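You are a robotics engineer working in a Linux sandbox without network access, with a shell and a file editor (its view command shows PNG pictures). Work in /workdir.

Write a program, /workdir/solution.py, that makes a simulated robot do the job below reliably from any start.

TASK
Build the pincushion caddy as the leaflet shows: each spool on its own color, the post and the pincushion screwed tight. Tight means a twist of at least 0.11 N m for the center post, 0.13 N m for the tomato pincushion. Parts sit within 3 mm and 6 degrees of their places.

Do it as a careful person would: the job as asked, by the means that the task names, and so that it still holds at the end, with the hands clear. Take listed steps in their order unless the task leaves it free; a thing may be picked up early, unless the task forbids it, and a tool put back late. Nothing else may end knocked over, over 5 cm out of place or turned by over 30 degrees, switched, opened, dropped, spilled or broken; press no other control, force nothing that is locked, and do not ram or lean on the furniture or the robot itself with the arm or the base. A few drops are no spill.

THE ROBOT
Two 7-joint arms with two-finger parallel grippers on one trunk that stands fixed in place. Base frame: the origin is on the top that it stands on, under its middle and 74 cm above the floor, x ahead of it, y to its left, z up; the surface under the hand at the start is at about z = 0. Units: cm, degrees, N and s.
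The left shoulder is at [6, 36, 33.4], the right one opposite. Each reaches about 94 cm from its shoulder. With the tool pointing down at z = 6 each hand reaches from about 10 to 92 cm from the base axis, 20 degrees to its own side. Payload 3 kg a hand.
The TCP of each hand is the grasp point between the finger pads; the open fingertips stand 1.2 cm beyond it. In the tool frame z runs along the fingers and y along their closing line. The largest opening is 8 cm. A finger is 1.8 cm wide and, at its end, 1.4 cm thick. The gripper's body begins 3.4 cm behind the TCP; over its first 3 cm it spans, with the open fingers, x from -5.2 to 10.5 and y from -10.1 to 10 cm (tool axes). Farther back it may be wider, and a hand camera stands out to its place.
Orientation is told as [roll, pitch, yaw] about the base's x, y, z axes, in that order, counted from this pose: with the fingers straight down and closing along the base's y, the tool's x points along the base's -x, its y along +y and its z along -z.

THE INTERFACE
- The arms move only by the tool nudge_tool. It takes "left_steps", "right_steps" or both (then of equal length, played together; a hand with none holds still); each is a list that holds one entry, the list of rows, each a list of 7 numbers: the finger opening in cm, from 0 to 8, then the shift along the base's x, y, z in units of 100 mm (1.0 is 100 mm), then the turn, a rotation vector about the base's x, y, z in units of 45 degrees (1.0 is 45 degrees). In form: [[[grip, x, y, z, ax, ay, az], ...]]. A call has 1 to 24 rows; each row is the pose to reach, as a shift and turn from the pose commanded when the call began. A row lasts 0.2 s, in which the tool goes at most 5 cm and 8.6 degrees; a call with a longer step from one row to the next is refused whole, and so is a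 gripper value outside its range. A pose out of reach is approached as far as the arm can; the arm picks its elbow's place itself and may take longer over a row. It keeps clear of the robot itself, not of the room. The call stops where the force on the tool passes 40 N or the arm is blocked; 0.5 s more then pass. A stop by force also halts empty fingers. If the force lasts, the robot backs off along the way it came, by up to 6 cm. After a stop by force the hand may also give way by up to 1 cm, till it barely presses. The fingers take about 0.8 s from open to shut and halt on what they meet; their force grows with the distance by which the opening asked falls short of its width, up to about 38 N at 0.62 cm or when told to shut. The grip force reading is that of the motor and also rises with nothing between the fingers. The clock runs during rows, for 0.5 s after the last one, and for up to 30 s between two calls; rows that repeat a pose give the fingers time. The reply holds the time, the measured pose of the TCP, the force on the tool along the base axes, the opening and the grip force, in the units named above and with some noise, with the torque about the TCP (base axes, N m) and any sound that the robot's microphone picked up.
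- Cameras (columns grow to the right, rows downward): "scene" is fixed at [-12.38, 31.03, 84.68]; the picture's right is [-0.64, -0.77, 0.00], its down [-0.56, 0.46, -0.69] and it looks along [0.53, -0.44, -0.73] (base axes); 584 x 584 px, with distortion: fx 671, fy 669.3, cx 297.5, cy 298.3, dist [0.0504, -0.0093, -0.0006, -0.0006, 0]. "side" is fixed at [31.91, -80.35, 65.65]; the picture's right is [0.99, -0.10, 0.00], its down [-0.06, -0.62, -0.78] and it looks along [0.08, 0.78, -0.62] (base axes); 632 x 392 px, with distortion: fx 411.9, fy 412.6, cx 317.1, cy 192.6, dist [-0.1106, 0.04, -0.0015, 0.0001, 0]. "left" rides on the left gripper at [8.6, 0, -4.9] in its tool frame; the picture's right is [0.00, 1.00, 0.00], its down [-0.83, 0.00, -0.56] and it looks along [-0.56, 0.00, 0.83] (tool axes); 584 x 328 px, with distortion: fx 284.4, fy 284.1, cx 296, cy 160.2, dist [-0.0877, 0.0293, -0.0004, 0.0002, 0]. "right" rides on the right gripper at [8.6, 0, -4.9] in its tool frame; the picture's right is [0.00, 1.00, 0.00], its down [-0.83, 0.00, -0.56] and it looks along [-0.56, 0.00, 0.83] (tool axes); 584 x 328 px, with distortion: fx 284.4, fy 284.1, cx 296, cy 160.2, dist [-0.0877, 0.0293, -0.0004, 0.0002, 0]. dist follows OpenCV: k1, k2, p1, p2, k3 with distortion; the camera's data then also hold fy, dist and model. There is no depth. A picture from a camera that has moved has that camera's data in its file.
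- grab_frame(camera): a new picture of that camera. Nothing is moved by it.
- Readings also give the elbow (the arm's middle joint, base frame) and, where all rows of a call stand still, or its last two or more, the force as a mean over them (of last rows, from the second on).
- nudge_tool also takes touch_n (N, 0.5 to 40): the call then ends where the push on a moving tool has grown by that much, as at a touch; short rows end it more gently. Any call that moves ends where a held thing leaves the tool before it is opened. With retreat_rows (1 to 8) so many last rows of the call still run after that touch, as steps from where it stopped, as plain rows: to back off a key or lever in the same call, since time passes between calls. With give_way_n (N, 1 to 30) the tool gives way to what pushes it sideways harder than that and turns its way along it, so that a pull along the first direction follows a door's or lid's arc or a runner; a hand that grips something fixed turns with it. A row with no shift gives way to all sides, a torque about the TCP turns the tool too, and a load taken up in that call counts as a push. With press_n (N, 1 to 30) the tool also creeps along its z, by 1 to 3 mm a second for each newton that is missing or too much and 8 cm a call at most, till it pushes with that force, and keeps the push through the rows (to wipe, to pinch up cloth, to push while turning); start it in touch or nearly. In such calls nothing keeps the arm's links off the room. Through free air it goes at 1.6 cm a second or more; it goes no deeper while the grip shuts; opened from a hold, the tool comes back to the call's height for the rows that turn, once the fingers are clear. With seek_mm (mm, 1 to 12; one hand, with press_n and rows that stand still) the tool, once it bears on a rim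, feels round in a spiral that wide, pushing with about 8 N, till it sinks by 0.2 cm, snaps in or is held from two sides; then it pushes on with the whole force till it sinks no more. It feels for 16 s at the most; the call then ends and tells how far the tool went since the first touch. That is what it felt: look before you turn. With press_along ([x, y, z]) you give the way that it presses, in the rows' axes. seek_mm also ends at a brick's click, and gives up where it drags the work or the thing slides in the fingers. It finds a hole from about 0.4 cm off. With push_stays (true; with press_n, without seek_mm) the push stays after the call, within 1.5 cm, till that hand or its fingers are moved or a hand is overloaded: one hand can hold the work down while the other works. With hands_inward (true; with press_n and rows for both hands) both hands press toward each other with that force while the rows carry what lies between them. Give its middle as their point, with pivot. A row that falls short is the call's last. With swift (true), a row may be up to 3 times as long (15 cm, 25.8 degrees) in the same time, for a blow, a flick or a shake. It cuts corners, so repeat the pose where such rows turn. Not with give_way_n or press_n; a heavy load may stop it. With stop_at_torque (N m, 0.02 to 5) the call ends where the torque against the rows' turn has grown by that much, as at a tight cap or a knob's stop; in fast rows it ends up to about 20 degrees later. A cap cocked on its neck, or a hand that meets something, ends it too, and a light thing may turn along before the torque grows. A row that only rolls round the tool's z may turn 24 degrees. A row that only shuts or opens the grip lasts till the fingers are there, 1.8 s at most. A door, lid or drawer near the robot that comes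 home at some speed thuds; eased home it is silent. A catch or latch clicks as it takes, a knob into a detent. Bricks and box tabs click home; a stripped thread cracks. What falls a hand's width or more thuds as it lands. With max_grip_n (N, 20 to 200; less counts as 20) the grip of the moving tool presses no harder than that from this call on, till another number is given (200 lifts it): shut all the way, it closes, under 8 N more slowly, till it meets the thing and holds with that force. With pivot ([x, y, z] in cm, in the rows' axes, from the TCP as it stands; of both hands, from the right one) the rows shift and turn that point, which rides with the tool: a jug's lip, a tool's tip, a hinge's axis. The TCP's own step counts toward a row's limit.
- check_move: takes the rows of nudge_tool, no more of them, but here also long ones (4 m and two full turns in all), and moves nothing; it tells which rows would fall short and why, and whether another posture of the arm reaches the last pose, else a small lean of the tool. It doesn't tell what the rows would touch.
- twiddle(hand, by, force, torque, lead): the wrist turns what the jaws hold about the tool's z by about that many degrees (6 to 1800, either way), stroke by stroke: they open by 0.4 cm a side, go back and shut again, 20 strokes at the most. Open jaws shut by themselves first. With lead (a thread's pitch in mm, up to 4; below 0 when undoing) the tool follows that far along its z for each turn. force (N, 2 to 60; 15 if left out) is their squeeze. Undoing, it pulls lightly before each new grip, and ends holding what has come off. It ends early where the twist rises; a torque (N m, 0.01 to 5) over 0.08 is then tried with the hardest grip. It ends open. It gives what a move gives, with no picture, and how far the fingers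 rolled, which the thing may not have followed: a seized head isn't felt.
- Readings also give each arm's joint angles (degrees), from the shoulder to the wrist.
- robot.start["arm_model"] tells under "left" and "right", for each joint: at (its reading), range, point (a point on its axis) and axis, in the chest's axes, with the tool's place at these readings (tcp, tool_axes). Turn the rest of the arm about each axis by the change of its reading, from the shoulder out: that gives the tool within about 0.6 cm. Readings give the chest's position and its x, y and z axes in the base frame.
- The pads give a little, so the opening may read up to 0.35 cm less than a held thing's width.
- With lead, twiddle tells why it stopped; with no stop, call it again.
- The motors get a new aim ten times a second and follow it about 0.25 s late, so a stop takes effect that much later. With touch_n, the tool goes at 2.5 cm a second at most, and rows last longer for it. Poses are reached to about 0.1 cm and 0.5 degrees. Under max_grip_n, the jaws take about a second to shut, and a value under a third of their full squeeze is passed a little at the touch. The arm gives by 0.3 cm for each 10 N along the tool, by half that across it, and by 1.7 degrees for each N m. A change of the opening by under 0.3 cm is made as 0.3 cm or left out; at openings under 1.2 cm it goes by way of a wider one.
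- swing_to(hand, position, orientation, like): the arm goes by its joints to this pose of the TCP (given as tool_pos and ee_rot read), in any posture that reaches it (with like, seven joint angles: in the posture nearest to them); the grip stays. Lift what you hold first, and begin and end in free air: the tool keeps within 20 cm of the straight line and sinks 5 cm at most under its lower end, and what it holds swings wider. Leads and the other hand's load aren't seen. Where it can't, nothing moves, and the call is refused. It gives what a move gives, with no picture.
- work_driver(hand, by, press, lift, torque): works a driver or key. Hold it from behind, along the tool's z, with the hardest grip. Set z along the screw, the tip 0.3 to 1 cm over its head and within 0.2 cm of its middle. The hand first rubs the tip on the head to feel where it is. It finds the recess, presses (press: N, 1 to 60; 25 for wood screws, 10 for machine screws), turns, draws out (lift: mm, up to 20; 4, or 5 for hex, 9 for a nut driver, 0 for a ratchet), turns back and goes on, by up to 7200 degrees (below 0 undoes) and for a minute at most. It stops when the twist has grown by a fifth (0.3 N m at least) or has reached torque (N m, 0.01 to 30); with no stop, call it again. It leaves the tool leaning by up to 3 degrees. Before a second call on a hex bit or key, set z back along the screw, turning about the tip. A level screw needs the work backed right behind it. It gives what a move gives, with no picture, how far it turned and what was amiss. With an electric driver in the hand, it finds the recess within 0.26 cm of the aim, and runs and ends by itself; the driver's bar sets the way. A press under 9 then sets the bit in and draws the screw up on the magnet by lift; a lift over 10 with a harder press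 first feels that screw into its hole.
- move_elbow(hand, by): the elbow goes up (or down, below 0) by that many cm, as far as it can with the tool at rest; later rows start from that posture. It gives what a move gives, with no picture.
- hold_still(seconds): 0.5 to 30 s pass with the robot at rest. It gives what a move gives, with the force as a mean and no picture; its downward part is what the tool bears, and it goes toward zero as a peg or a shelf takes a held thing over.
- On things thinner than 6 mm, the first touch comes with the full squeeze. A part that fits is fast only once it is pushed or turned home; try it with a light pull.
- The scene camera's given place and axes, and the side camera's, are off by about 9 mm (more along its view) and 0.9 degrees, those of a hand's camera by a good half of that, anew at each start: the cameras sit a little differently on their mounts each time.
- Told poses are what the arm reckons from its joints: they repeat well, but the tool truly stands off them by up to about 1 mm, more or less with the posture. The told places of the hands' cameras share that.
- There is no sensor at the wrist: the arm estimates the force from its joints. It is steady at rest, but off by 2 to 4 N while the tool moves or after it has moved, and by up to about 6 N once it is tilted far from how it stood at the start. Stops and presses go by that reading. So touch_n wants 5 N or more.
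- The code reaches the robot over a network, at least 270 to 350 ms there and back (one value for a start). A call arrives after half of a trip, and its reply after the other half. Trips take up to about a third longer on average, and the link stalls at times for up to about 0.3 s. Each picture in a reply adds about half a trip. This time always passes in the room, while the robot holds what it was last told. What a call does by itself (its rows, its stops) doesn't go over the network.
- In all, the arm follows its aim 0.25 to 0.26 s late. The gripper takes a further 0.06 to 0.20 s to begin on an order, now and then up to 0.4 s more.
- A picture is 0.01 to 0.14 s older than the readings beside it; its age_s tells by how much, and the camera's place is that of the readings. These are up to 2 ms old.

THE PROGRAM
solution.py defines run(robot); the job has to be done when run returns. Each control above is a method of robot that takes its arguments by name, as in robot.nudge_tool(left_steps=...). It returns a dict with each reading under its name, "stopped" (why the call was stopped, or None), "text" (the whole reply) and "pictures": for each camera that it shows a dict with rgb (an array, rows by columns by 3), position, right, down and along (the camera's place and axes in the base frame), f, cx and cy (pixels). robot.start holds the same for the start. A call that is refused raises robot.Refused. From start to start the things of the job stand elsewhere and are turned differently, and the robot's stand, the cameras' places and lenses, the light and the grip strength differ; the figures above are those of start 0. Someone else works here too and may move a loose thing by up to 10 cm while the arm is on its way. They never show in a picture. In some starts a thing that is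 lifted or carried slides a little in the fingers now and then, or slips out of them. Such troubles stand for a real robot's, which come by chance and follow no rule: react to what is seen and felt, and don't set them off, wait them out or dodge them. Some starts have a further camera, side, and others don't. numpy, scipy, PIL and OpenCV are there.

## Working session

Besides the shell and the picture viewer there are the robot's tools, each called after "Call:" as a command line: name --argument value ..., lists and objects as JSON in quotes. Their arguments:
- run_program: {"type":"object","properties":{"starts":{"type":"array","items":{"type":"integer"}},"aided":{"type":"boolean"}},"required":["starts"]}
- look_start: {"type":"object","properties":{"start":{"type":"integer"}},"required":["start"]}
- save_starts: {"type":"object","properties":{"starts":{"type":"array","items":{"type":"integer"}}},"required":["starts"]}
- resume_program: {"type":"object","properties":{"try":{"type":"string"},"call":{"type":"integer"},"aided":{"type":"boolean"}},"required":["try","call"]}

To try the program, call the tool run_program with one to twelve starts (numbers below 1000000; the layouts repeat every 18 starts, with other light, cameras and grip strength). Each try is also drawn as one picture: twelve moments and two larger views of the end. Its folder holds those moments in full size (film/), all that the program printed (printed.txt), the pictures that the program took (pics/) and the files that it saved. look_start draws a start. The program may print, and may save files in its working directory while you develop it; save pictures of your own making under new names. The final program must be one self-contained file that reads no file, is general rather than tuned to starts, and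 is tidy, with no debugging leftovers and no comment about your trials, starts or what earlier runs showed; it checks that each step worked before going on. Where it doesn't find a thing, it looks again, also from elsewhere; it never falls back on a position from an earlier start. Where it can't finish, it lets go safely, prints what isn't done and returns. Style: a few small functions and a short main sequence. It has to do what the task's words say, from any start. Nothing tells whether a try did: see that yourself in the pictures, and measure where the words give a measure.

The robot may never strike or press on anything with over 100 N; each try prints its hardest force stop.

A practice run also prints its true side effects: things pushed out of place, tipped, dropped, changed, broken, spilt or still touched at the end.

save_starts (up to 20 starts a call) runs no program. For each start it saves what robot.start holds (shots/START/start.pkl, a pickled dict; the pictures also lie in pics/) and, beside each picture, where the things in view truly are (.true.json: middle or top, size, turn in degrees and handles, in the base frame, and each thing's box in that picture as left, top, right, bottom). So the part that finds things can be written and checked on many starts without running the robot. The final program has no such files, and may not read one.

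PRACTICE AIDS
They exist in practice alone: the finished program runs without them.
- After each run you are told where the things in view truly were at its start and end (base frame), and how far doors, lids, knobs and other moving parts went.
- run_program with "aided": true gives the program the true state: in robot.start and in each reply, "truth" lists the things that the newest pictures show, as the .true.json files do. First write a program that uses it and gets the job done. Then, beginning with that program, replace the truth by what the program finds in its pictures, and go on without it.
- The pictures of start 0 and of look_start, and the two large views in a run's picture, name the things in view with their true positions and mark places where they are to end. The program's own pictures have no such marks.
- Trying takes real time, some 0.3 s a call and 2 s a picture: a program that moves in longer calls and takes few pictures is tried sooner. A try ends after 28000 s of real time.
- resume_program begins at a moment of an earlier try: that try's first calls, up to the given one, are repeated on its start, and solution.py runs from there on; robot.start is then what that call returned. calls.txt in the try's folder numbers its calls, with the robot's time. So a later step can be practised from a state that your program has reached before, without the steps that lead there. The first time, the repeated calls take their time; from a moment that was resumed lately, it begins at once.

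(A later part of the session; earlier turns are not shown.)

Call:
run_program --starts '[143,130,137,136,129,132]'

```text
start 143: the program ran to its end; ended at 1256 s after 561 calls; force stops 0; side effects: none; picture: runs/037_start143/film.png
truly, at the start (base frame, cm): silk spool middle [24.8, 17.3, 3.2], turned -169.0 degrees; silk spool middle [31.0, 27.5, 3.2], turned -16.0 degrees; silk spool middle [42.8, 34.3, 3.2], turned -141.0 degrees; silk spool middle [16.2, 28.4, 1.4], turned 97.0 degrees; petal plate middle [37.0, -13.0, 2.5], turned -90.0 degrees; center post middle [40.2, -6.5, 4.2], turned -92.0 degrees; tomato pincushion middle [27.7, -22.5, 3.1], turned 32.0 degrees; caddy leaflet middle [60.0, 4.7, 13.3], turned -94.0 degrees; caddy spool board middle [32.0, 25.5, 0.5], turned -90.0 degrees; caddy parts board middle [32.0, -13.5, 1.1], turned -90.0 degrees
truly, at the end (base frame, cm): silk spool middle [29.2, 3.2, 3.8], turned -58.0 degrees; silk spool middle [34.9, 8.8, 3.8], turned -125.0 degrees; silk spool middle [34.8, 3.2, 3.8], turned -99.0 degrees; silk spool middle [29.3, 8.9, 3.8], turned -66.0 degrees; petal plate middle [32.1, 6.0, 6.6], turned -91.0 degrees; center post middle [32.1, 6.0, 4.9], turned 3.0 degrees; tomato pincushion middle [32.1, 6.0, 8.9], turned 40.0 degrees
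The center post is tight at 0.24 N m.
Setback: the purple spool isn't where it was.
The pincushion is tight at 0.42 N m.
The caddy is built.

start 130: the program ran to its end; ended at 1303 s after 554 calls; force stops 0; side effects: none; picture: runs/037_start130/film.png
truly, at the start (base frame, cm): silk spool middle [43.8, 21.9, 3.2], turned -12.0 degrees; silk spool middle [21.9, 8.9, 3.2], turned -171.0 degrees; silk spool middle [16.0, 27.3, 1.4], turned -97.0 degrees; silk spool middle [25.2, 17.9, 3.2], turned -125.0 degrees; petal plate middle [37.2, -24.3, 2.5], turned -89.0 degrees; center post middle [38.7, -33.4, 4.2], turned -53.0 degrees; tomato pincushion middle [22.1, -27.7, 3.1], turned -32.0 degrees; caddy leaflet middle [58.3, 5.4, 13.3], turned -94.0 degrees; caddy spool board middle [32.0, 15.5, 0.5], turned -90.0 degrees; caddy parts board middle [32.3, -24.9, 1.1], turned -89.0 degrees; caddy base middle [32.0, -4.0, 3.8], turned -90.0 degrees
truly, at the end (base frame, cm): silk spool middle [29.0, -6.6, 3.8], turned -140.0 degrees; silk spool middle [35.0, -1.3, 3.8], turned 150.0 degrees; silk spool middle [34.6, -6.9, 3.8], turned 176.0 degrees; silk spool middle [29.3, -0.9, 3.8], turned -90.0 degrees; petal plate middle [31.9, -3.9, 6.6], turned -94.0 degrees; center post middle [32.0, -3.9, 4.9], turned -32.0 degrees; tomato pincushion middle [32.0, -3.9, 8.9], turned 2.0 degrees
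The center post is tight at 0.25 N m.
Setback: the yellow spool slipped out.
The pincushion is tight at 0.40 N m.
The caddy is built.

start 137: the program ran to its end; ended at 1629 s after 741 calls; force stops 0; side effects: none; picture: runs/037_start137/film.png
truly, at the start (base frame, cm): silk spool middle [33.5, 29.3, 3.2], turned -155.0 degrees; silk spool middle [18.7, 33.8, 1.4], turned -10.0 degrees; silk spool middle [32.6, 19.3, 3.2], turned 52.0 degrees; silk spool middle [25.1, 28.0, 3.2], turned 165.0 degrees; petal plate middle [27.0, -18.0, 2.5], turned -90.0 degrees; center post middle [38.4, -24.4, 1.1], turned 89.0 degrees; tomato pincushion middle [12.0, -18.1, 3.1], turned -131.0 degrees; caddy leaflet middle [49.6, 3.9, 13.3], turned -88.0 degrees; caddy spool board middle [22.0, 20.5, 0.5], turned -90.0 degrees; caddy parts board middle [22.0, -18.5, 1.1], turned -90.0 degrees
truly, at the end (base frame, cm): silk spool middle [19.2, -1.7, 3.8], turned -72.0 degrees; silk spool middle [25.0, 3.8, 3.8], turned -43.0 degrees; silk spool middle [24.8, -1.8, 3.8], turned 152.0 degrees; silk spool middle [19.3, 3.9, 3.8], turned 14.0 degrees; petal plate middle [22.0, 1.0, 6.6], turned -91.0 degrees; center post middle [22.0, 1.0, 4.9], turned -141.0 degrees; tomato pincushion middle [22.0, 1.0, 8.9], turned -150.0 degrees; notebook middle [48.5, -68.0, 0.7], turned -96.0 degrees
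The center post is tight at 0.22 N m.
The pincushion is tight at 0.35 N m.
The caddy is built.

start 136: the program ran to its end; ended at 1419 s after 646 calls; force stops 0; side effects: none; picture: runs/037_start136/film.png
truly, at the start (base frame, cm): silk spool middle [43.1, 22.6, 3.2], turned -137.0 degrees; silk spool middle [30.6, 23.2, 3.2], turned -9.0 degrees; silk spool middle [16.6, 24.3, 1.4], turned -89.0 degrees; silk spool middle [15.7, 4.9, 1.4], turned 112.0 degrees; petal plate middle [37.0, -23.0, 2.5], turned -90.0 degrees; center post middle [15.0, -24.3, 1.1], turned -92.0 degrees; tomato pincushion middle [20.8, -12.4, 2.4], turned -113.0 degrees; caddy leaflet middle [58.9, -7.7, 13.3], turned -90.0 degrees; caddy parts board middle [32.0, -23.5, 1.1], turned -90.0 degrees; caddy base middle [32.0, -4.0, 3.8], turned -90.0 degrees; caddy cutting mat middle [32.0, -4.0, 0.2], turned -90.0 degrees; caddy spool board middle [32.1, 15.4, 0.5], turned -90.0 degrees
truly, at the end (base frame, cm): silk spool middle [29.1, -6.8, 3.8], turned -98.0 degrees; silk spool middle [34.8, -1.2, 3.8], turned -33.0 degrees; silk spool middle [34.9, -6.9, 3.8], turned 68.0 degrees; silk spool middle [29.2, -1.2, 3.8], turned -95.0 degrees; petal plate middle [32.0, -4.0, 6.6], turned -90.0 degrees; center post middle [32.0, -4.0, 4.9], turned -72.0 degrees; tomato pincushion middle [32.0, -4.0, 8.9], turned -124.0 degrees
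The center post is tight at 0.23 N m.
The pincushion is tight at 0.39 N m.
The caddy is built.

start 129: the program ran to its end; ended at 1414 s after 637 calls; force stops 0; side effects: none; picture: runs/037_start129/film.png
truly, at the start (base frame, cm): silk spool middle [34.2, 17.9, 3.2], turned 76.0 degrees; silk spool middle [16.3, 29.5, 3.2], turned -117.0 degrees; silk spool middle [33.4, 12.0, 3.2], turned 162.0 degrees; silk spool middle [21.8, 20.3, 3.2], turned 121.0 degrees; petal plate middle [27.0, -18.0, 2.5], turned -90.0 degrees; center post middle [17.7, -16.3, 4.2], turned -132.0 degrees; tomato pincushion middle [10.9, -22.5, 3.1], turned -71.0 degrees; caddy leaflet middle [51.3, 2.9, 13.3], turned -89.0 degrees; notebook middle [48.5, -68.0, 0.7], turned -96.0 degrees; caddy spool board middle [22.0, 20.5, 0.5], turned -90.0 degrees
truly, at the end (base frame, cm): silk spool middle [19.1, -1.6, 3.8], turned -17.0 degrees; silk spool middle [24.8, 3.9, 3.8], turned -110.0 degrees; silk spool middle [24.7, -1.7, 3.8], turned -146.0 degrees; silk spool middle [19.2, 4.1, 3.8], turned 76.0 degrees; petal plate middle [22.0, 1.2, 6.6], turned -91.0 degrees; center post middle [22.0, 1.1, 4.9], turned 135.0 degrees; tomato pincushion middle [22.0, 1.1, 8.9], turned -98.0 degrees; notebook middle [48.5, -68.0, 0.7], turned -96.0 degrees
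The center post is tight at 0.22 N m.
Setback: the purple spool slipped out.
The pincushion is tight at 0.35 N m.
The caddy is built.

start 132: the program ran to its end; ended at 1859 s after 817 calls; force stops 0; side effects: none; picture: runs/037_start132/film.png
truly, at the start (base frame, cm): silk spool middle [38.1, 31.9, 3.2], turned -136.0 degrees; silk spool middle [36.6, 13.1, 1.7], turned 178.0 degrees; silk spool middle [17.3, 24.0, 3.2], turned -144.0 degrees; silk spool middle [20.2, 38.4, 1.4], turned 4.0 degrees; petal plate middle [32.0, -13.0, 2.5], turned -90.0 degrees; center post middle [35.2, -4.4, 4.2], turned 104.0 degrees; tomato pincushion middle [12.8, -5.7, 2.3], turned -101.0 degrees; caddy leaflet middle [54.3, 9.4, 13.3], turned -84.0 degrees; caddy parts board middle [27.0, -13.5, 1.1], turned -90.0 degrees; caddy spool board middle [27.1, 25.9, 0.5], turned -90.0 degrees; caddy base middle [27.0, 6.0, 3.8], turned -90.0 degrees
truly, at the end (base frame, cm): silk spool middle [24.1, 3.0, 3.8], turned -137.0 degrees; silk spool middle [29.9, 8.6, 3.8], turned -160.0 degrees; silk spool middle [29.8, 3.0, 3.8], turned -84.0 degrees; silk spool middle [24.2, 8.7, 3.8], turned 13.0 degrees; petal plate middle [27.1, 5.8, 6.6], turned -1.0 degrees; center post middle [27.0, 5.8, 4.9], turned 89.0 degrees; tomato pincushion middle [27.0, 5.8, 8.9], turned 54.0 degrees
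The center post is tight at 0.27 N m.
Setback: the yellow spool isn't where it was.
Setback: the yellow spool slipped out.
Setback: the blue spool slipped out.
The pincushion is tight at 0.36 N m.
The caddy is built.
```

```bash
cd /workdir && cp solution.py dev/solution_037.py && export OMP_NUM_THREADS=1 OPENBLAS_NUM_THREADS=1; python3 dev/ends.py 037_start143,32,6 037_start130,32,-4 037_start137,22,1 037_start136,32,-4 037_start129,22,1 037_start132,27,6
```

```text
(no output)
```

View /workdir/view/a.png

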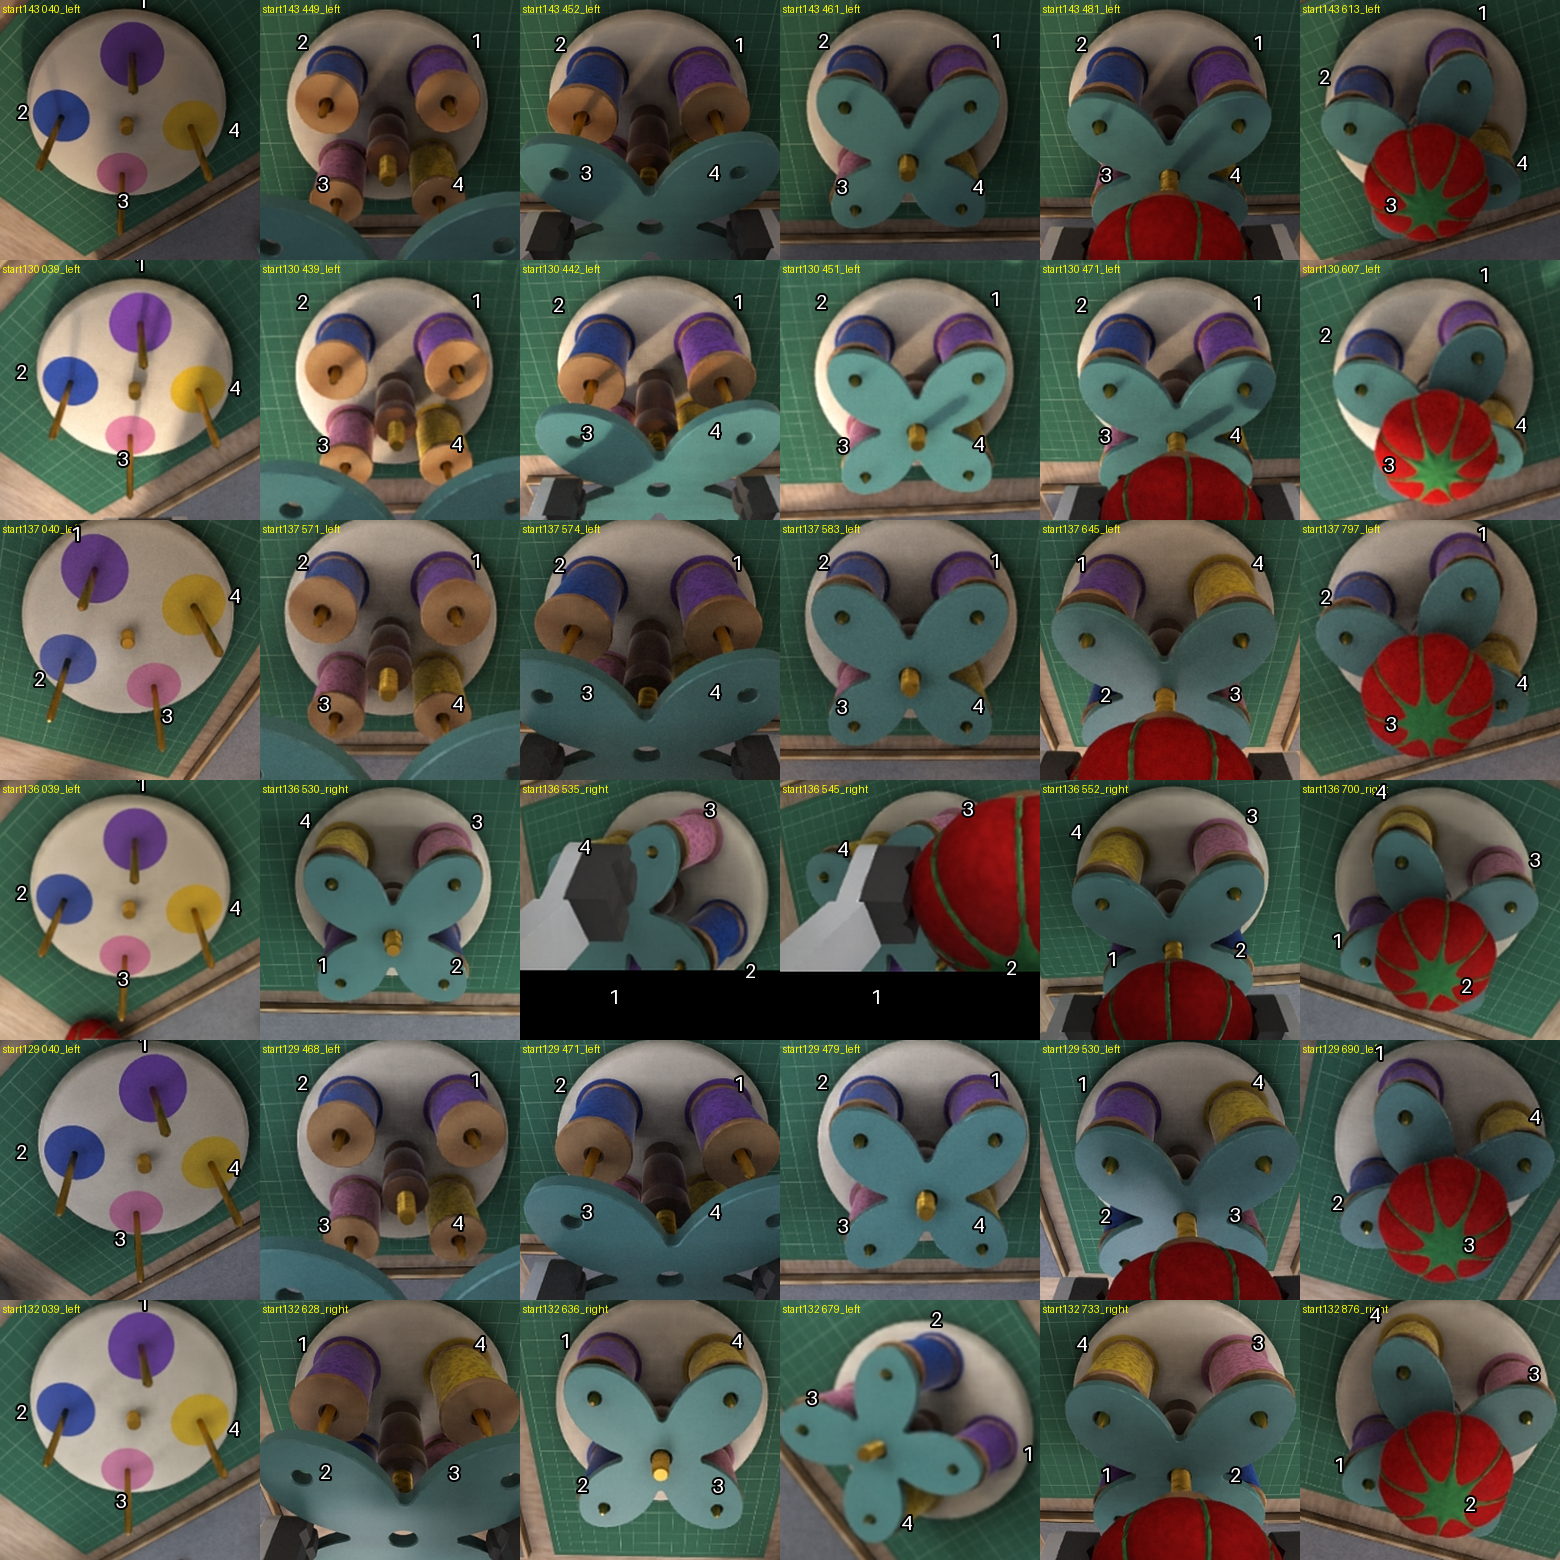

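```bash
cd /workdir && sed -n 460,900p solution.py
```

```text
def leaflet_shape():
    """The leaning sheet, known by its lower half and the table round its foot, with the room behind it."""
    sheet = slab(rectangle(16.2, 21), 0, "paper", [(along_z(-14.2), (16.5, 23, 15))]).moved(frame(pitch=-55))
    sheet.skin = sheet.skin[sheet.skin[:, 2] < 0]
    table = slab(rectangle(6, 27), 0, "table").moved(frame((-7, 0, -13.3))).skin
    table = table[(table[:, 0] < -9.5) | (np.abs(table[:, 1]) > 21.5)]
    return sheet + Shape(table, solids=[(frame((30, 0, 0)), (20, 200, 200))])


BASE, BOARD, LEAFLET, DISC = base_shape(), board_shape(), leaflet_shape(), hole(1.9, "disc")


def grip(width, height, lean=0, short=0, roll=0):
    """How wide a part is for the fingers, and the tool's frame in the part's frame."""
    return width, frame((0, 0, height), pitch=lean) @ along_z(short) @ frame(yaw=roll) @ DOWN


def round_grips(width, length, standing, leaning):
    """From above, then slanted to stand the thing up, then across and along it as it lies, and last by its very end."""
    return [grip(width, standing), *[grip(width, leaning, lean, 0.65) for lean in (-45, -55, 60)],
            grip(width, 0, -90, 0.6), grip(length, 0, -90, 0.5, 90), grip(length, 0, -90, 0.44 * width, 90),
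            *[grip(width, height, lean, 0.8) for lean in (90, -90, 105, -105, 75, -75, 120, -120, -60, 135, -135, -45)
              for height in (0.7, 0.9 - length / 2)], grip(length, 0, -90, 0.55 * width, 90),
            *[grip(width, 0.15 - length / 2, lean, 0.8) for lean in (105, -105, 120, -120, 135)]]


class Part:
    """A loose part; its frame lies in its middle, with z along its axis.

    Over its seat on the base it meets its pin or stud at the height entry, and sinks freely to
    the height rest; from there it is screwed down until it takes the twist. It is handled the same
    after a turn by step, though a lobed one doesn't look the same. It may be laid down at the tilts
    in lying; a tilt under doubt can't last."""

    def __init__(self, name, shape, paint, grips, seat, entry, rest=0.0, twist=0.0,
                 step=5, lobed=False, lying=(90,), doubt=40):
        self.name, self.shape, self.paint, self.grips = name, shape, paint, grips
        self.seat, self.entry, self.rest, self.twist = along_z(seat), entry, rest, twist
        self.lying, self.doubt, self.freedom = lying, doubt, np.array([1, 1, 1, 1, 1, 1 if lobed else 1e-3])
        self.turns = np.array([frame(yaw=yaw, roll=roll) for roll in ((0,) if twist else (0, 180))
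                               for yaw in range(0, 360, step)])
        self.T, self.done = None, False

    def put_at(self, T, like):
        """Puts the shape at T, and counts it from that turn of T which is most like the other frame."""
        turn = self.turns[((T @ self.turns)[:, :3, :3] * like[:3, :3]).sum((1, 2)).argmax()]
        self.T, self.shape = T @ turn, self.shape.moved(inv(turn))


def caddy_parts():
    """The parts in the order of the leaflet."""
    post_grips, spool_grips = round_grips(2.1, 6.4, 1.3, 0.3), round_grips(2.96, 4.3, 1.45, 1.1)
    plate_grips = [grip(6, 0.45), grip(6, 1.1)]
    tomato_grips = [grip(5.3, 0.3), *[grip(5.3, 0, lean, 0.3) for lean in (-25, 25, -50, 55, -75, 90)],
                    *[grip(5.3, 0.2, lean, 0.7) for lean in (-126, -45, 45)]]
    return [Part("center post", post_shape(), "brown", post_grips, seat=3.2, entry=1.1, rest=0.5, twist=0.11),
            *[Part(f"{thread} spool", spool_shape(thread), thread, spool_grips, seat=2.15, entry=5.6)
              for thread in THREADS],
            Part("petal plate", plate_shape(), "teal", plate_grips, seat=4.9, entry=1.75,
                 step=90, lobed=True, lying=(), doubt=4),
            Part("pincushion", tomato_shape(), "red", tomato_grips, seat=7.25, entry=1.25, rest=0.75, twist=0.13,
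                 lobed=True, lying=(50, 86), doubt=8)]


# ---------------------------------------------------------------- pictures

# The outline of a finger as (x, y from its pad, z) in the tool frame.
FINGER_HULL = np.array([(x * side, y, z) for side in (-1, 1) for x, y, z in (
    (0.85, 0, 1.05), (0.85, 1.35, 1.05), (0.9, 0, -3.4), (0.9, 2.6, -3.4))])


class View:
    """A picture of a hand's camera, with the tool's frame and the camera's mount on it."""

    def __init__(self, picture, tool, mount, opening):
        self.tool, self.mount, self.opening = tool, mount, opening
        self.focal = np.array([picture["f"], picture.get("fy", picture["f"])])
        self.middle = np.array([picture["cx"], picture["cy"]])
        self.dist = np.array(picture.get("dist", np.zeros(5)), float)
        self.rgb = picture["rgb"]
        self.tones = cv2.cvtColor(self.rgb.astype(np.float32) / 255, cv2.COLOR_RGB2Lab) * np.float32([0.7, 1, 1])
        self.usable = np.zeros(self.rgb.shape[:2], np.float32)
        self.usable[2:-2, 2:-2] = 1
        self.inside = self.usable.copy()
        for side in (-1, 1):
            self.cover(self.usable, apply(tool, (FINGER_HULL + (0, opening / 2, 0)) * (1, side, 1)), 3)
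        slope = (cv2.Scharr(self.tones, -1, 1, 0) + 1j * cv2.Scharr(self.tones, -1, 0, 1)) / 32
        grain = -(slope ** 2).sum(2) / ((np.abs(slope) ** 2).sum(2) + 16)
        self.grain = grain + gaussian_filter(grain, 2.5)
        smooth = cv2.GaussianBlur(self.rgb.astype(np.float32), (0, 0), 0.7)
        self.colours = np.log(smooth + 12) @ np.float32([[1, 0, 1 / 3], [-1, -1, 1 / 3], [0, 1, 1 / 3]])
        self.glare = smooth.max(2) > 248

    def judge(self, white):
        """Works out for each paint and pixel how much speaks for it, from -1 to 1; glare speaks against none."""
        likely = []
        for middle, streak, width, brightness in PAINTS.values():
            spread = np.outer((*streak, 0), (*streak, 0)) + np.diag([width, width, 0.3]) ** 2
            off = self.colours - np.float32(white + (*middle, brightness))
            off = off @ np.float32(np.linalg.cholesky(inv(spread)))
            likely.append((1 + (off * off).sum(2) / 8) ** -5.5 / np.float32(np.sqrt(np.linalg.det(spread))))
        share = np.array(likely + [sum(likely[:len(THREADS)])]) / (sum(likely) + 3)
        share[PAINT["wood"]] += share[PAINT["dark"]]
        evidence = np.clip(4 * share - 1, -1, 1)
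        for large in (PAINT["paper"], PAINT["felt"]):
            evidence[large] = share[large] - share[PAINT["table"]]
        self.evidence = np.where(self.glare, np.maximum(evidence, 0), evidence)

    @property
    def camera(self):
        return self.tool @ self.mount

    def project(self, points, shift=np.eye(4)):
        """The pixels of the points, with the camera moved by the shift."""
        camera = self.camera @ shift
        local = (points - camera[:3, 3]) @ camera[:3, :3]
        xy = np.clip(local[..., :2] / np.maximum(local[..., 2:], 1e-3), -2, 2)
        k1, k2, p1, p2, k3 = self.dist
        r2 = (xy ** 2).sum(-1, keepdims=True)
        xy = xy * (1 + r2 * (k1 + r2 * (k2 + r2 * k3)) + 2 * xy @ [[p2], [p1]]) + r2 * (p2, p1)
        return xy * self.focal + self.middle

    def cover(self, mask, points, margin):
        """Clears the mask over the hull of the points."""
        hull = cv2.convexHull(np.int32(self.project(points).round()))
        cv2.fillConvexPoly(mask, hull, 0)
        cv2.polylines(mask, [hull], True, 0, 2 * margin)

    def ground(self, pixels, heights):
        """The points at these heights that show at the pixels."""
        xy = cv2.undistortPoints(((pixels - self.middle) / self.focal)[:, None], np.eye(3), self.dist)[:, 0]
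        rays = np.column_stack([xy, np.ones(len(xy))]) @ self.camera[:3, :3].T
        return self.camera[:3, 3] + rays * ((heights - self.camera[2, 3]) / np.minimum(rays[:, 2], -0.01))[:, None]

    def sample(self, image, pixels):
        grid = np.float32(pixels).reshape(len(pixels), -1, 2)
        return cv2.remap(image, grid, None, cv2.INTER_LINEAR).reshape(pixels.shape[:-1] + image.shape[2:])

    def hidden(self, points, solids):
        """Which points lie behind a solid."""
        ray = self.camera[:3, 3] - points
        lengths = np.r_[np.geomspace(0.3, 3, 15), np.arange(3.4, 14, 0.4)]
        steps = lengths[:, None, None] * ray / norm(ray, axis=1, keepdims=True)
        hidden = np.zeros(len(points), bool)
        for T, half in solids:
            hidden |= distance(points + steps, T, half).min(0) < -0.04
        return hidden

    def outline(self, shape, poses):
        """For each point that shows as an edge: its pose's number, the point, its pixel and its step in pixels."""
        eyes = (inv(poses) @ self.camera)[:, :3, 3]
        points, _, first, second = shape.creases.reshape(-1, 4, 3).swapaxes(0, 1)
        faces_first, faces_second = (eyes @ normals.T > (points * normals).sum(1) for normals in (first, second))
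        which, rows = np.nonzero(faces_first & ~faces_second)
        ends = apply(poses[which], points[rows, None] + [[0], [1]] * shape.creases[rows, None, 3:6])
        pixels = self.project(ends)
        return which, points[rows], pixels[:, 0], pixels[:, 1] - pixels[:, 0]

    def index(self, pixels):
        x, y = np.moveaxis(np.clip(pixels + 0.5, 0, np.subtract(self.usable.shape[::-1], 1)).astype(int), -1, 0)
        return y, x

    def edges(self, shape, T, reach, others=()):
        """Edge points of the shape, the pixels of the nearby edges, their normals and weights."""
        _, points, pixels, along = self.outline(shape, T[None])
        solids = [(T @ at, half) for at, half in shape.solids] + list(others)
        keep = (self.usable[self.index(pixels)] > 0) & (norm(along, axis=1) > 0.2)
        keep &= ~self.hidden(apply(T, points), solids)
        points, pixels, normals = points[keep], pixels[keep], along[keep] @ [[0, 1], [-1, 0]]
        normals /= norm(normals, axis=1, keepdims=True)
        if not len(points):
            return points, pixels, normals, np.zeros(0)
        steps = np.arange(-reach - 1, reach + 1.1, 0.5)
        lines = pixels[:, None] + steps[:, None] * normals[:, None]
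        beside = normals[:, None] @ [[0, 1], [-1, 0]]
        tones = sum(self.sample(self.tones, lines + k * beside) for k in (-1, 0, 1)) / 3
        slope = norm(tones[:, 2:] - tones[:, :-2], axis=2)
        before, at, after = slope[:, :-2], slope[:, 1:-1], slope[:, 2:]
        peaks = at * (at >= before) * (at > after) * np.exp(-0.7 * (steps[2:-2] / reach) ** 2)
        best = np.arange(len(points)), peaks.argmax(1)
        offset = steps[2:-2][best[1]] + 0.25 * (after - before)[best] / ((2 * at - before - after)[best] + 1e-6)
        weights = np.clip(peaks[best] / 5 - 0.2, 0, 1)
        return points, pixels + np.where(weights > 0, offset, 0)[:, None] * normals, normals, weights


def adjust(misses, weights, v, looseness, scale):
    """Robust Gauss-Newton steps on misses(v); each v is also held to zero within its looseness."""
    for _ in range(4):
        miss = misses(v)
        J = np.transpose([(misses(v + step) - miss) / 1e-4 for step in 1e-4 * np.eye(len(v))])
        trust = weights / (1 + (miss / scale) ** 2) ** 2
        prior = 1 / np.square(looseness)
        v = v - np.linalg.solve((J.T * trust) @ J + np.diag(prior), (J.T * trust) @ miss + prior * v)
    return v


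def refine(shape, T, views, looseness, others=(), mount_looseness=(), reaches=(4, 3, 2, 1.5)):
    """Lays the shape's edges on those of the pictures; with mount_looseness the camera's mount is
    fitted too. Gives the frame and the share of the edges that were met."""
    looseness, mount = np.r_[looseness, mount_looseness], views[0].mount
    v = np.zeros(len(looseness))
    for reach in reaches:
        found = [view.edges(shape, T @ screw_step(v), reach, others) for view in views]
        weights = np.concatenate([f[3] for f in found])

        def misses(v):
            shift = inv(views[0].mount) @ mount @ screw_step(v[6:]) if len(v) > 6 else np.eye(4)
            return np.concatenate([((view.project(apply(T @ screw_step(v), points), shift) - pixels) * normals).sum(1)
                                   for view, (points, pixels, normals, _) in zip(views, found)])

        v = adjust(misses, weights, v, looseness, reach / 2)
        for view in views if len(v) > 6 else ():
            view.mount = mount @ screw_step(v[6:])
    return T @ screw_step(v), (weights * (np.abs(misses(v)) < 0.8)).sum() / max(len(weights), 30)


def unexplained(view, paint, alike, hiding):
    """The view's evidence, without the paint where things (shape and frame) are alike,
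    and without all else where things may hide what is sought."""
    masks = view.usable.copy(), view.usable.copy()
    for mask, things in zip(masks, (alike, hiding)):
        for shape, T in things:
            view.cover(mask, apply(T, shape.creases[:, :3]), 1)
    evidence, own = view.evidence * masks[1], view.evidence[PAINT[paint]]
    evidence[PAINT[paint]] = own * np.where(own > 0, *masks)
    return evidence


def support(shape, poses, views, evidence):
    """For each pose: the pixels that speak for its colours less those against, and all that it covers."""
    area = np.cumsum(shape.skin[:, 6])
    skin = shape.skin[np.searchsorted(area, (np.arange(200) + RANDOM.random(200)) / 200 * area[-1])]
    points, normals = apply(poses, skin[:, :3]), skin[:, 3:6] @ poses[:, :3, :3].swapaxes(1, 2)
    score, covered = np.zeros((2, len(poses)))
    for view, votes in zip(views, evidence):
        ray = view.camera[:3, 3] - points
        size = np.maximum((ray * normals).sum(2), 0) / norm(ray, axis=2) ** 3 * area[-1] / 200 * view.focal.prod()
        y, x = view.index(view.project(points))
        score += (size * votes[skin[:, 7].astype(int), y, x]).sum(1)
        covered += (size * view.usable[y, x]).sum(1)
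    return score, covered


def edge_support(shape, poses, view):
    """For each pose, how well the picture's grain runs along its outline, as pixels of a narrow band."""
    which, _, pixels, along = view.outline(shape, poses)
    along, at = along @ (1, -1j), view.index(pixels)
    met = (view.grain[at] * along ** 2).real / (np.abs(along) + 1e-6) * view.usable[at]
    band = 0.25 * view.focal[0] / norm((poses - view.camera)[:, :3, 3], axis=1)
    return np.bincount(which, met, len(poses)) * band


def search(shape, poses, views, evidence, spread):
    """Breeds the poses that the colours, and later the edges too, support best; gives the winner."""
    for k in range(10):
        score = support(shape, poses, views, evidence)[0]
        if k > 1:
            score += sum(edge_support(shape, poses, view) for view in views)
        best = poses[score.argsort()[::-1][:30 - 3 * k]]
        steps = screw_step(RANDOM.normal(size=(150, 6)) * spread * 0.75 ** k)
        poses = np.vstack([best, np.resize(best, (150, 4, 4)) @ steps])
    return best[0]


def colour_share(shape, T, views, evidence):
    score, covered = support(shape, T[None], views, evidence)
    return score[0] / max(covered[0], 60)


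def guesses(part, views, evidence, seat):
    """The seat, and random poses at the pixels that show the part's paint."""
    places = [seat[None, :3, 3]]
    for view, votes in zip(views, evidence):
        pixels = np.argwhere(cv2.blur(votes[PAINT[part.paint]], (5, 5)) > 0.3)[:, ::-1]
        if len(pixels):
            places.append(view.ground(RANDOM.choice(pixels, 600), RANDOM.uniform(0.5, 5, 600)))
    places = np.vstack(places)
    places = RANDOM.choice(places[norm(places[:, :2] - seat[:2, 3], axis=1) < 60], 1500)
    angles = np.column_stack([RANDOM.uniform(-180, 180, 1500), RANDOM.choice([0, 0, 0, 45, 90, 90, 90, 135], 1500)])
    poses = screw_step(np.column_stack([places, Rotation.from_euler("ZY", angles, degrees=True).as_rotvec()]))
    return np.vstack([poses, [seat] * 10])


# ---------------------------------------------------------------- knowing where things are

FLAT = np.array([1, 1, 1e-4, 1e-4, 1e-4, 0.2])
LOOSE = np.array([0.5, 0.5, 0.5, 0.25, 0.25, 0.25])
OVER_PARTS = [(frame(), (200, 200, 7.5))]
UNSEEN = [(frame((40, 0, 0)), (28, 60, 28)), (frame((70, 0, 0)), (10, 200, 200))]


def find_standing(name, shape, around, within, views):
    """The frame of a large thing that stands on the table somewhere around a place."""
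    poses = frame(around) @ screw_step(RANDOM.uniform(-1, 1, (2000, 6)) * (within, within, 0, 0, 0, np.pi / 4))
    evidence = [view.evidence * view.usable for view in views]
    T = search(shape, poses, views, evidence, 2 * FLAT)
    if colour_share(shape, T, views, evidence) < 0.1:
        raise Setback(f"the {name} isn't in sight")
    return refine(shape, T, views, FLAT, reaches=(10, 6, 4, 2))[0]


class Bench:
    """The arms, and what their cameras have shown of the work place."""

    def __init__(self, robot):
        self.robot, readings = robot, dict(robot.start)
        self.arms = left, right = [Arm(robot, side, readings) for side in ("left", "right")]
        left.other, right.other = right, left
        self.arm, self.parts, self.setbacks = left, caddy_parts(), 0
        self.base, self.leaflet, self.boards = None, None, []

    def placed(self, without=None):
        """The shapes and frames of the parts."""
        return [(part.shape, self.base @ part.seat if part.done else part.T)
                for part in self.parts if part.T is not None and part is not without]

    def solids(self, without=None):
        """All that the arms have to keep clear of."""
        if self.leaflet is None:
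            return UNSEEN
        things = [(BASE, self.base), (LEAFLET, self.leaflet), *[(BOARD, T) for T in self.boards], *self.placed(without)]
        return [(T @ at, half) for shape, T in things for at, half in shape.solids]

    def travel(self, arm, posture, without=None):
        """Parks the other arm and swings this one to the posture."""
        solids = self.solids(without) + OVER_PARTS
        if norm(arm.other.tool[:3, 3] - arm.other.chain(PARKED[None])[0][0, :3, 3]) > 3:
            arm.other.swing(PARKED, solids)
        self.arm = arm
        arm.swing(posture, solids)

    def look(self):
        """A view from the working hand, at rest."""
        arm = self.arm
        arm.call("hold_still", seconds=0.5)
        view = View(self.robot.grab_frame(camera=arm.side)["pictures"][arm.side], arm.tool, arm.mount,
                    arm.read("gripper_width"))
        view.judge(np.median(view.colours, (0, 1)) - (*PAINTS["table"][0], -0.2) if arm.white is None else arm.white)
        return view

    def overlook(self, arm, target, away, lean=10, yaws=(0, -15, 15)):
        """A view of the target from above in a list, which is empty if the arm can't get there."""
        cameras = [[frame(target, yaw, -lean) @ along_z(away) @ frame(yaw=90, roll=180)] for yaw in yaws]
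        postures, costs = arm.postures(cameras @ inv(arm.mount), self.solids() + OVER_PARTS, 0)
        for k in costs.argsort()[:np.isfinite(costs).sum()]:
            with contextlib.suppress(NoWay):
                self.travel(arm, postures[k])
                return [self.look()]
        return []

    def sweep(self, arm):
        """Views of the base and the boards."""
        side = 1 if arm.side == "left" else -1
        arm.fingers(0)
        views = [view for y in (-12, 5, 22) for view in self.overlook(arm, self.base[:3, 3] + (-3, side * y, -1.7), 40)]
        if not views:
            raise Setback(f"the {arm.side} hand can't get over the boards")
        return views

    def circle(self, arm):
        """Close views of the base from all round."""
        paths = np.array([[frame(self.base[:3, 3] + (x, y, 12), yaw + roll) @ DOWN for roll in (0, 80, 160, 240)]
                          for yaw in range(0, 360, 30) for x, y in ((0, 0), (3, -3), (3, 3))])
        postures, costs = arm.postures(paths, self.solids() + OVER_PARTS, 0)
        best = (costs + np.tile((0, 0.4, 0.4), 12)).argmin()
        if np.isinf(costs[best]):
            raise Setback(f"the {arm.side} hand can't get over the base")
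        self.travel(arm, postures[best])
        views = []
        for tool in paths[best]:
            arm.go(tool)
            views.append(self.look())
        return views

    def calibrate(self, arm):
        """Finds how the arm's camera sits on its hand and what its white is; gives the far views."""
        aside = RANDOM.uniform(-6, 6) * self.setbacks
        first = self.overlook(arm, (30, aside, 0), 50, 15) + self.overlook(arm, (40, aside, 0), 50)
        self.base = find_standing("base", BASE, (28, aside, 1.7), 18, first)
        self.leaflet = find_standing("leaflet", LEAFLET, self.base[:3, 3] + (30, 0, 11.6), 14, first)
        far, near = first + self.sweep(arm), self.circle(arm)
        for views, reaches in ((far, (12, 8, 4)), (far + near, (16, 12, 8, 5, 3, 2, 1.5))):
            for view in views:
                view.mount = far[0].mount
            self.base, fit = refine(BASE, self.base, views, FLAT, (), (0.1,) * 3 + (0.003,) * 3, reaches)
        if fit < 0.75:
            raise Setback(f"the {arm.side} camera's pictures of the base don't agree")
        cream = apply(self.base, [frame((0, 0, 0), yaw)[:3, 0] * r for yaw in (0, 90, 180, 270) for r in (2, 3, 4, 5)])
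        arm.mount = far[0].mount
        arm.white = np.median(np.vstack([view.sample(view.colours, view.project(cream)) for view in near]), 0)
        for view in far + near:
            view.judge(arm.white)
        self.match_discs(near)
        return far

    def match_discs(self, views):
        """Gives each spool the pin whose disc has its colour."""
        ring = [frame(yaw=yaw)[:3, 0] * 1.2 for yaw in range(0, 360, 30)]
        votes = [[sum(view.sample(view.evidence[PAINT[thread]], view.project(apply(self.base @ pin, ring))).sum()
                      for view in views) for pin in PINS] for thread in THREADS]
        pins = dict(zip(THREADS, linear_sum_assignment(votes, maximize=True)[1]))
        for part in self.parts:
            if part.paint in pins:
                part.seat = PINS[pins[part.paint]] @ along_z(part.seat[2, 3])

    def map_out(self, views):
        """Finds the leaflet, the boards and the parts."""
        self.leaflet = find_standing("leaflet", LEAFLET, self.leaflet[:3, 3], 8, views)
        self.boards = [find_standing("board", BOARD, self.base[:3, 3] + (0, y, -0.7), 12, views) for y in (-20, 20)]
        self.find_loose(views)

    def find_loose(self, views, wanted=None):
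        """A part that doesn't show counts as still being in the way where it was, unless it is wanted."""
        for part in self.parts[::-1]:
            before = part.T
            if not part.done:
                self.find(part, views, True)
            if part.T is None and part is not wanted:
                part.T = before

    def follow_base(self, views):
        """Fits the base anew where it has been."""
        others = [(T @ at, half) for shape, T in self.placed() for at, half in shape.solids]
        T, fit = refine(BASE, self.base, views, FLAT + (0, 0, 0.05, 0, 0, 0), others, reaches=(6, 3, 2, 1.5))
        if fit < 0.55:
            raise Setback("the base isn't where it was")
        self.base = T

    def fit(self, part, views, spread, hiding=(), anywhere=False):
        """The part's frame or None. It is refined from where the part was and, unless that suits the
        views very well, from where a search puts it."""
        leaflet = [(LEAFLET, self.leaflet)] if anywhere else []
        discs = [(DISC, self.base @ pin) for pin in PINS if anywhere and part.paint in THREADS]
        evidence = [unexplained(view, part.paint, leaflet + discs, [*leaflet, *hiding]) for view in views]
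        best, least = None, 0.0
        for T in [None] if part.T is None else [part.T, None]:
            if T is None:
                starts = guesses(part, views, evidence, self.base @ part.seat) if anywhere else part.T[None]
                T = search(part.shape, starts, views, evidence, spread)
            T, fit = refine(part.shape, T, views, spread * part.freedom, self.solids(part))
            share = colour_share(part.shape, T, views, evidence)
```

Call:
run_program --starts '[133,140,141,126,127,128]'

```text
start 133: the program ran to its end; ended at 1314 s after 582 calls; force stops 0; side effects: none; picture: runs/038_start133/film.png
truly, at the start (base frame, cm): silk spool middle [43.3, 27.3, 3.2], turned -97.0 degrees; silk spool middle [21.1, 26.1, 3.2], turned -34.0 degrees; silk spool middle [24.0, 12.8, 3.2], turned -86.0 degrees; silk spool middle [37.3, 20.7, 3.2], turned 100.0 degrees; petal plate middle [37.0, -20.0, 2.5], turned -89.0 degrees; center post middle [43.7, -6.8, 1.4], turned 0.0 degrees; tomato pincushion middle [25.6, -27.4, 3.1], turned 15.0 degrees; caddy leaflet middle [59.8, -0.9, 13.3], turned -94.0 degrees; caddy parts board middle [32.1, -20.5, 1.1], turned -89.0 degrees; caddy spool board middle [32.0, 20.5, 0.5], turned -90.0 degrees; caddy base middle [32.0, 1.0, 3.8], turned -90.0 degrees; caddy cutting mat middle [32.0, 1.0, 0.2], turned -90.0 degrees
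truly, at the end (base frame, cm): silk spool middle [29.0, -1.6, 3.8], turned -50.0 degrees; silk spool middle [35.0, 3.7, 3.8], turned -153.0 degrees; silk spool middle [34.7, -1.9, 3.8], turned -42.0 degrees; silk spool middle [29.3, 4.1, 3.8], turned 51.0 degrees; petal plate middle [32.0, 1.1, 6.6], turned -94.0 degrees; center post middle [32.0, 1.1, 4.9], turned 141.0 degrees; tomato pincushion middle [32.0, 1.1, 8.9], turned 21.0 degrees
The center post is tight at 0.21 N m.
The pincushion is tight at 0.34 N m.
The caddy is built.

start 140: the program ran to its end; ended at 1765 s after 746 calls; force stops 0; side effects: none; picture: runs/038_start140/film.png
truly, at the start (base frame, cm): silk spool middle [41.8, 38.2, 1.4], turned 178.0 degrees; silk spool middle [31.0, 38.6, 1.4], turned -11.0 degrees; silk spool middle [41.6, 21.3, 3.2], turned -45.0 degrees; silk spool middle [22.9, 21.4, 3.2], turned 14.0 degrees; petal plate middle [37.0, -13.0, 2.5], turned -90.0 degrees; center post middle [39.4, 0.1, 1.4], turned -1.0 degrees; tomato pincushion middle [16.7, -19.4, 2.3], turned 84.0 degrees; caddy leaflet middle [58.3, 1.0, 13.3], turned -87.0 degrees; caddy spool board middle [32.0, 25.5, 0.5], turned -90.0 degrees; caddy parts board middle [32.0, -13.5, 1.1], turned -90.0 degrees; caddy base middle [32.0, 6.0, 3.8], turned -90.0 degrees; caddy cutting mat middle [32.0, 6.0, 0.2], turned -90.0 degrees
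truly, at the end (base frame, cm): silk spool middle [29.3, 3.3, 3.8], turned 0.0 degrees; silk spool middle [34.9, 8.8, 3.8], turned 105.0 degrees; silk spool middle [34.8, 3.2, 3.8], turned 98.0 degrees; silk spool middle [29.3, 8.9, 3.8], turned 129.0 degrees; petal plate middle [32.1, 6.1, 6.6], turned -91.0 degrees; center post middle [32.1, 6.0, 4.9], turned 30.0 degrees; tomato pincushion middle [32.1, 6.0, 8.9], turned 173.0 degrees
The center post is tight at 0.25 N m.
Setback: the purple spool isn't where it was.
The pincushion is tight at 0.30 N m.
The caddy is built.

start 141: the program ran to its end; ended at 1569 s after 703 calls; force stops 0; side effects: none; picture: runs/038_start141/film.png
truly, at the start (base frame, cm): silk spool middle [40.8, 12.7, 3.2], turned 159.0 degrees; silk spool middle [20.8, 4.7, 1.7], turned 154.0 degrees; silk spool middle [21.6, 20.3, 3.2], turned 154.0 degrees; silk spool middle [29.0, 9.4, 3.2], turned 20.0 degrees; petal plate middle [37.0, -23.0, 2.5], turned -90.0 degrees; center post middle [14.0, -19.8, 1.1], turned -94.0 degrees; tomato pincushion middle [34.8, -32.7, 3.1], turned -169.0 degrees; caddy leaflet middle [59.5, -6.4, 13.3], turned -91.0 degrees; caddy parts board middle [32.0, -23.5, 1.1], turned -90.0 degrees; caddy spool board middle [32.3, 16.1, 0.5], turned -95.0 degrees; caddy base middle [32.0, -4.0, 3.8], turned -90.0 degrees; caddy cutting mat middle [32.0, -4.0, 0.2], turned -90.0 degrees
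truly, at the end (base frame, cm): silk spool middle [29.2, -6.7, 3.8], turned 55.0 degrees; silk spool middle [35.0, -1.1, 3.8], turned 87.0 degrees; silk spool middle [34.9, -6.7, 3.8], turned 175.0 degrees; silk spool middle [29.3, -1.1, 3.8], turned 39.0 degrees; petal plate middle [32.1, -3.9, 6.6], turned -91.0 degrees; center post middle [32.1, -3.9, 4.9], turned -12.0 degrees; tomato pincushion middle [32.1, -3.9, 8.9], turned -171.0 degrees
The center post is tight at 0.25 N m.
The pincushion is tight at 0.33 N m.
The caddy is built.

start 126: the program ran to its end; ended at 1201 s after 542 calls; force stops 0; side effects: none; picture: runs/038_start126/film.png
truly, at the start (base frame, cm): silk spool middle [39.8, 16.8, 3.2], turned 178.0 degrees; silk spool middle [41.7, 24.4, 3.2], turned -99.0 degrees; silk spool middle [30.9, 8.6, 3.2], turned -116.0 degrees; silk spool middle [23.2, 13.3, 3.2], turned -153.0 degrees; petal plate middle [37.0, -23.0, 2.5], turned -90.0 degrees; center post middle [29.5, -37.6, 1.1], turned 179.0 degrees; tomato pincushion middle [20.2, -15.0, 3.1], turned -123.0 degrees; caddy leaflet middle [60.1, 4.5, 13.3], turned -85.0 degrees; caddy parts board middle [32.0, -23.5, 1.1], turned -90.0 degrees; caddy spool board middle [32.0, 15.5, 0.5], turned -90.0 degrees; caddy base middle [32.0, -4.0, 3.8], turned -90.0 degrees; caddy cutting mat middle [32.0, -4.0, 0.2], turned -90.0 degrees
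truly, at the end (base frame, cm): silk spool middle [29.1, -6.7, 3.8], turned -79.0 degrees; silk spool middle [34.9, -1.1, 3.8], turned -27.0 degrees; silk spool middle [34.8, -6.8, 3.8], turned 155.0 degrees; silk spool middle [29.1, -1.1, 3.8], turned 157.0 degrees; petal plate middle [32.0, -3.9, 6.6], turned -91.0 degrees; center post middle [32.0, -4.0, 4.9], turned 103.0 degrees; tomato pincushion middle [32.0, -4.0, 8.9], turned -130.0 degrees
The center post is tight at 0.23 N m.
The pincushion is tight at 0.43 N m.
The caddy is built.

start 127: the program ran to its end; ended at 1998 s after 824 calls; force stops 0; side effects: none; picture: runs/038_start127/film.png
truly, at the start (base frame, cm): silk spool middle [38.1, 28.0, 1.4], turned 172.0 degrees; silk spool middle [17.8, 10.2, 3.2], turned 8.0 degrees; silk spool middle [26.8, 16.3, 3.2], turned 94.0 degrees; silk spool middle [19.0, 16.9, 3.2], turned 30.0 degrees; petal plate middle [32.0, -23.0, 2.5], turned -90.0 degrees; center post middle [18.2, -26.8, 2.1], turned -53.0 degrees; tomato pincushion middle [16.7, -23.6, 3.1], turned 99.0 degrees; caddy leaflet middle [55.1, -8.1, 13.3], turned -91.0 degrees; caddy spool board middle [27.0, 15.5, 0.5], turned -90.0 degrees; caddy parts board middle [27.0, -23.5, 1.1], turned -90.0 degrees; caddy base middle [27.0, -4.0, 3.8], turned -90.0 degrees; caddy cutting mat middle [27.0, -4.0, 0.2], turned -90.0 degrees
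truly, at the end (base frame, cm): silk spool middle [24.1, -6.8, 3.8], turned 92.0 degrees; silk spool middle [29.9, -1.2, 3.8], turned -130.0 degrees; silk spool middle [29.8, -6.8, 3.8], turned 30.0 degrees; silk spool middle [24.2, -1.1, 3.8], turned 75.0 degrees; petal plate middle [27.0, -3.9, 6.6], turned -2.0 degrees; center post middle [27.0, -4.0, 4.9], turned 102.0 degrees; tomato pincushion middle [27.0, -4.0, 8.9], turned -20.0 degrees
Setback: the left arm was stopped: stopped (left hand): the held thing left the tool; the commanded pose is now the measured one.
Setback: the center post isn't where it was.
Setback: the center post isn't where it was.
The center post is tight at 0.21 N m.
Setback: the purple spool isn't where it was.
Setback: the petal plate doesn't sit well in the fingers.
The pincushion is tight at 0.35 N m.
The caddy is built.

start 128: the program ran to its end; ended at 1384 s after 603 calls; force stops 0; side effects: none; picture: runs/038_start128/film.png
truly, at the start (base frame, cm): silk spool middle [33.4, 24.2, 3.2], turned -21.0 degrees; silk spool middle [19.7, 21.4, 3.2], turned 56.0 degrees; silk spool middle [10.9, 20.0, 1.4], turned 82.0 degrees; silk spool middle [36.5, 31.1, 3.2], turned 47.0 degrees; petal plate middle [32.0, -13.0, 2.5], turned -90.0 degrees; center post middle [34.8, -20.1, 4.2], turned -28.0 degrees; tomato pincushion middle [16.1, -14.3, 3.1], turned 95.0 degrees; caddy leaflet middle [53.4, 10.0, 13.3], turned -83.0 degrees; caddy parts board middle [27.0, -13.5, 1.1], turned -90.0 degrees; caddy base middle [27.0, 6.0, 3.8], turned -90.0 degrees; caddy cutting mat middle [27.0, 6.0, 0.2], turned -90.0 degrees; caddy spool board middle [27.0, 25.5, 0.5], turned -90.0 degrees
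truly, at the end (base frame, cm): silk spool middle [24.2, 3.4, 3.8], turned -13.0 degrees; silk spool middle [30.0, 8.8, 3.8], turned 58.0 degrees; silk spool middle [29.8, 3.1, 3.8], turned 26.0 degrees; silk spool middle [24.3, 9.0, 3.8], turned -52.0 degrees; petal plate middle [27.0, 6.0, 6.6], turned -92.0 degrees; center post middle [27.0, 6.0, 4.9], turned 58.0 degrees; tomato pincushion middle [27.0, 6.0, 8.9], turned 125.0 degrees
The center post is tight at 0.18 N m.
Setback: the purple spool isn't where it was.
Setback: the blue spool slipped out.
The pincushion is tight at 0.36 N m.
The caddy is built.
```

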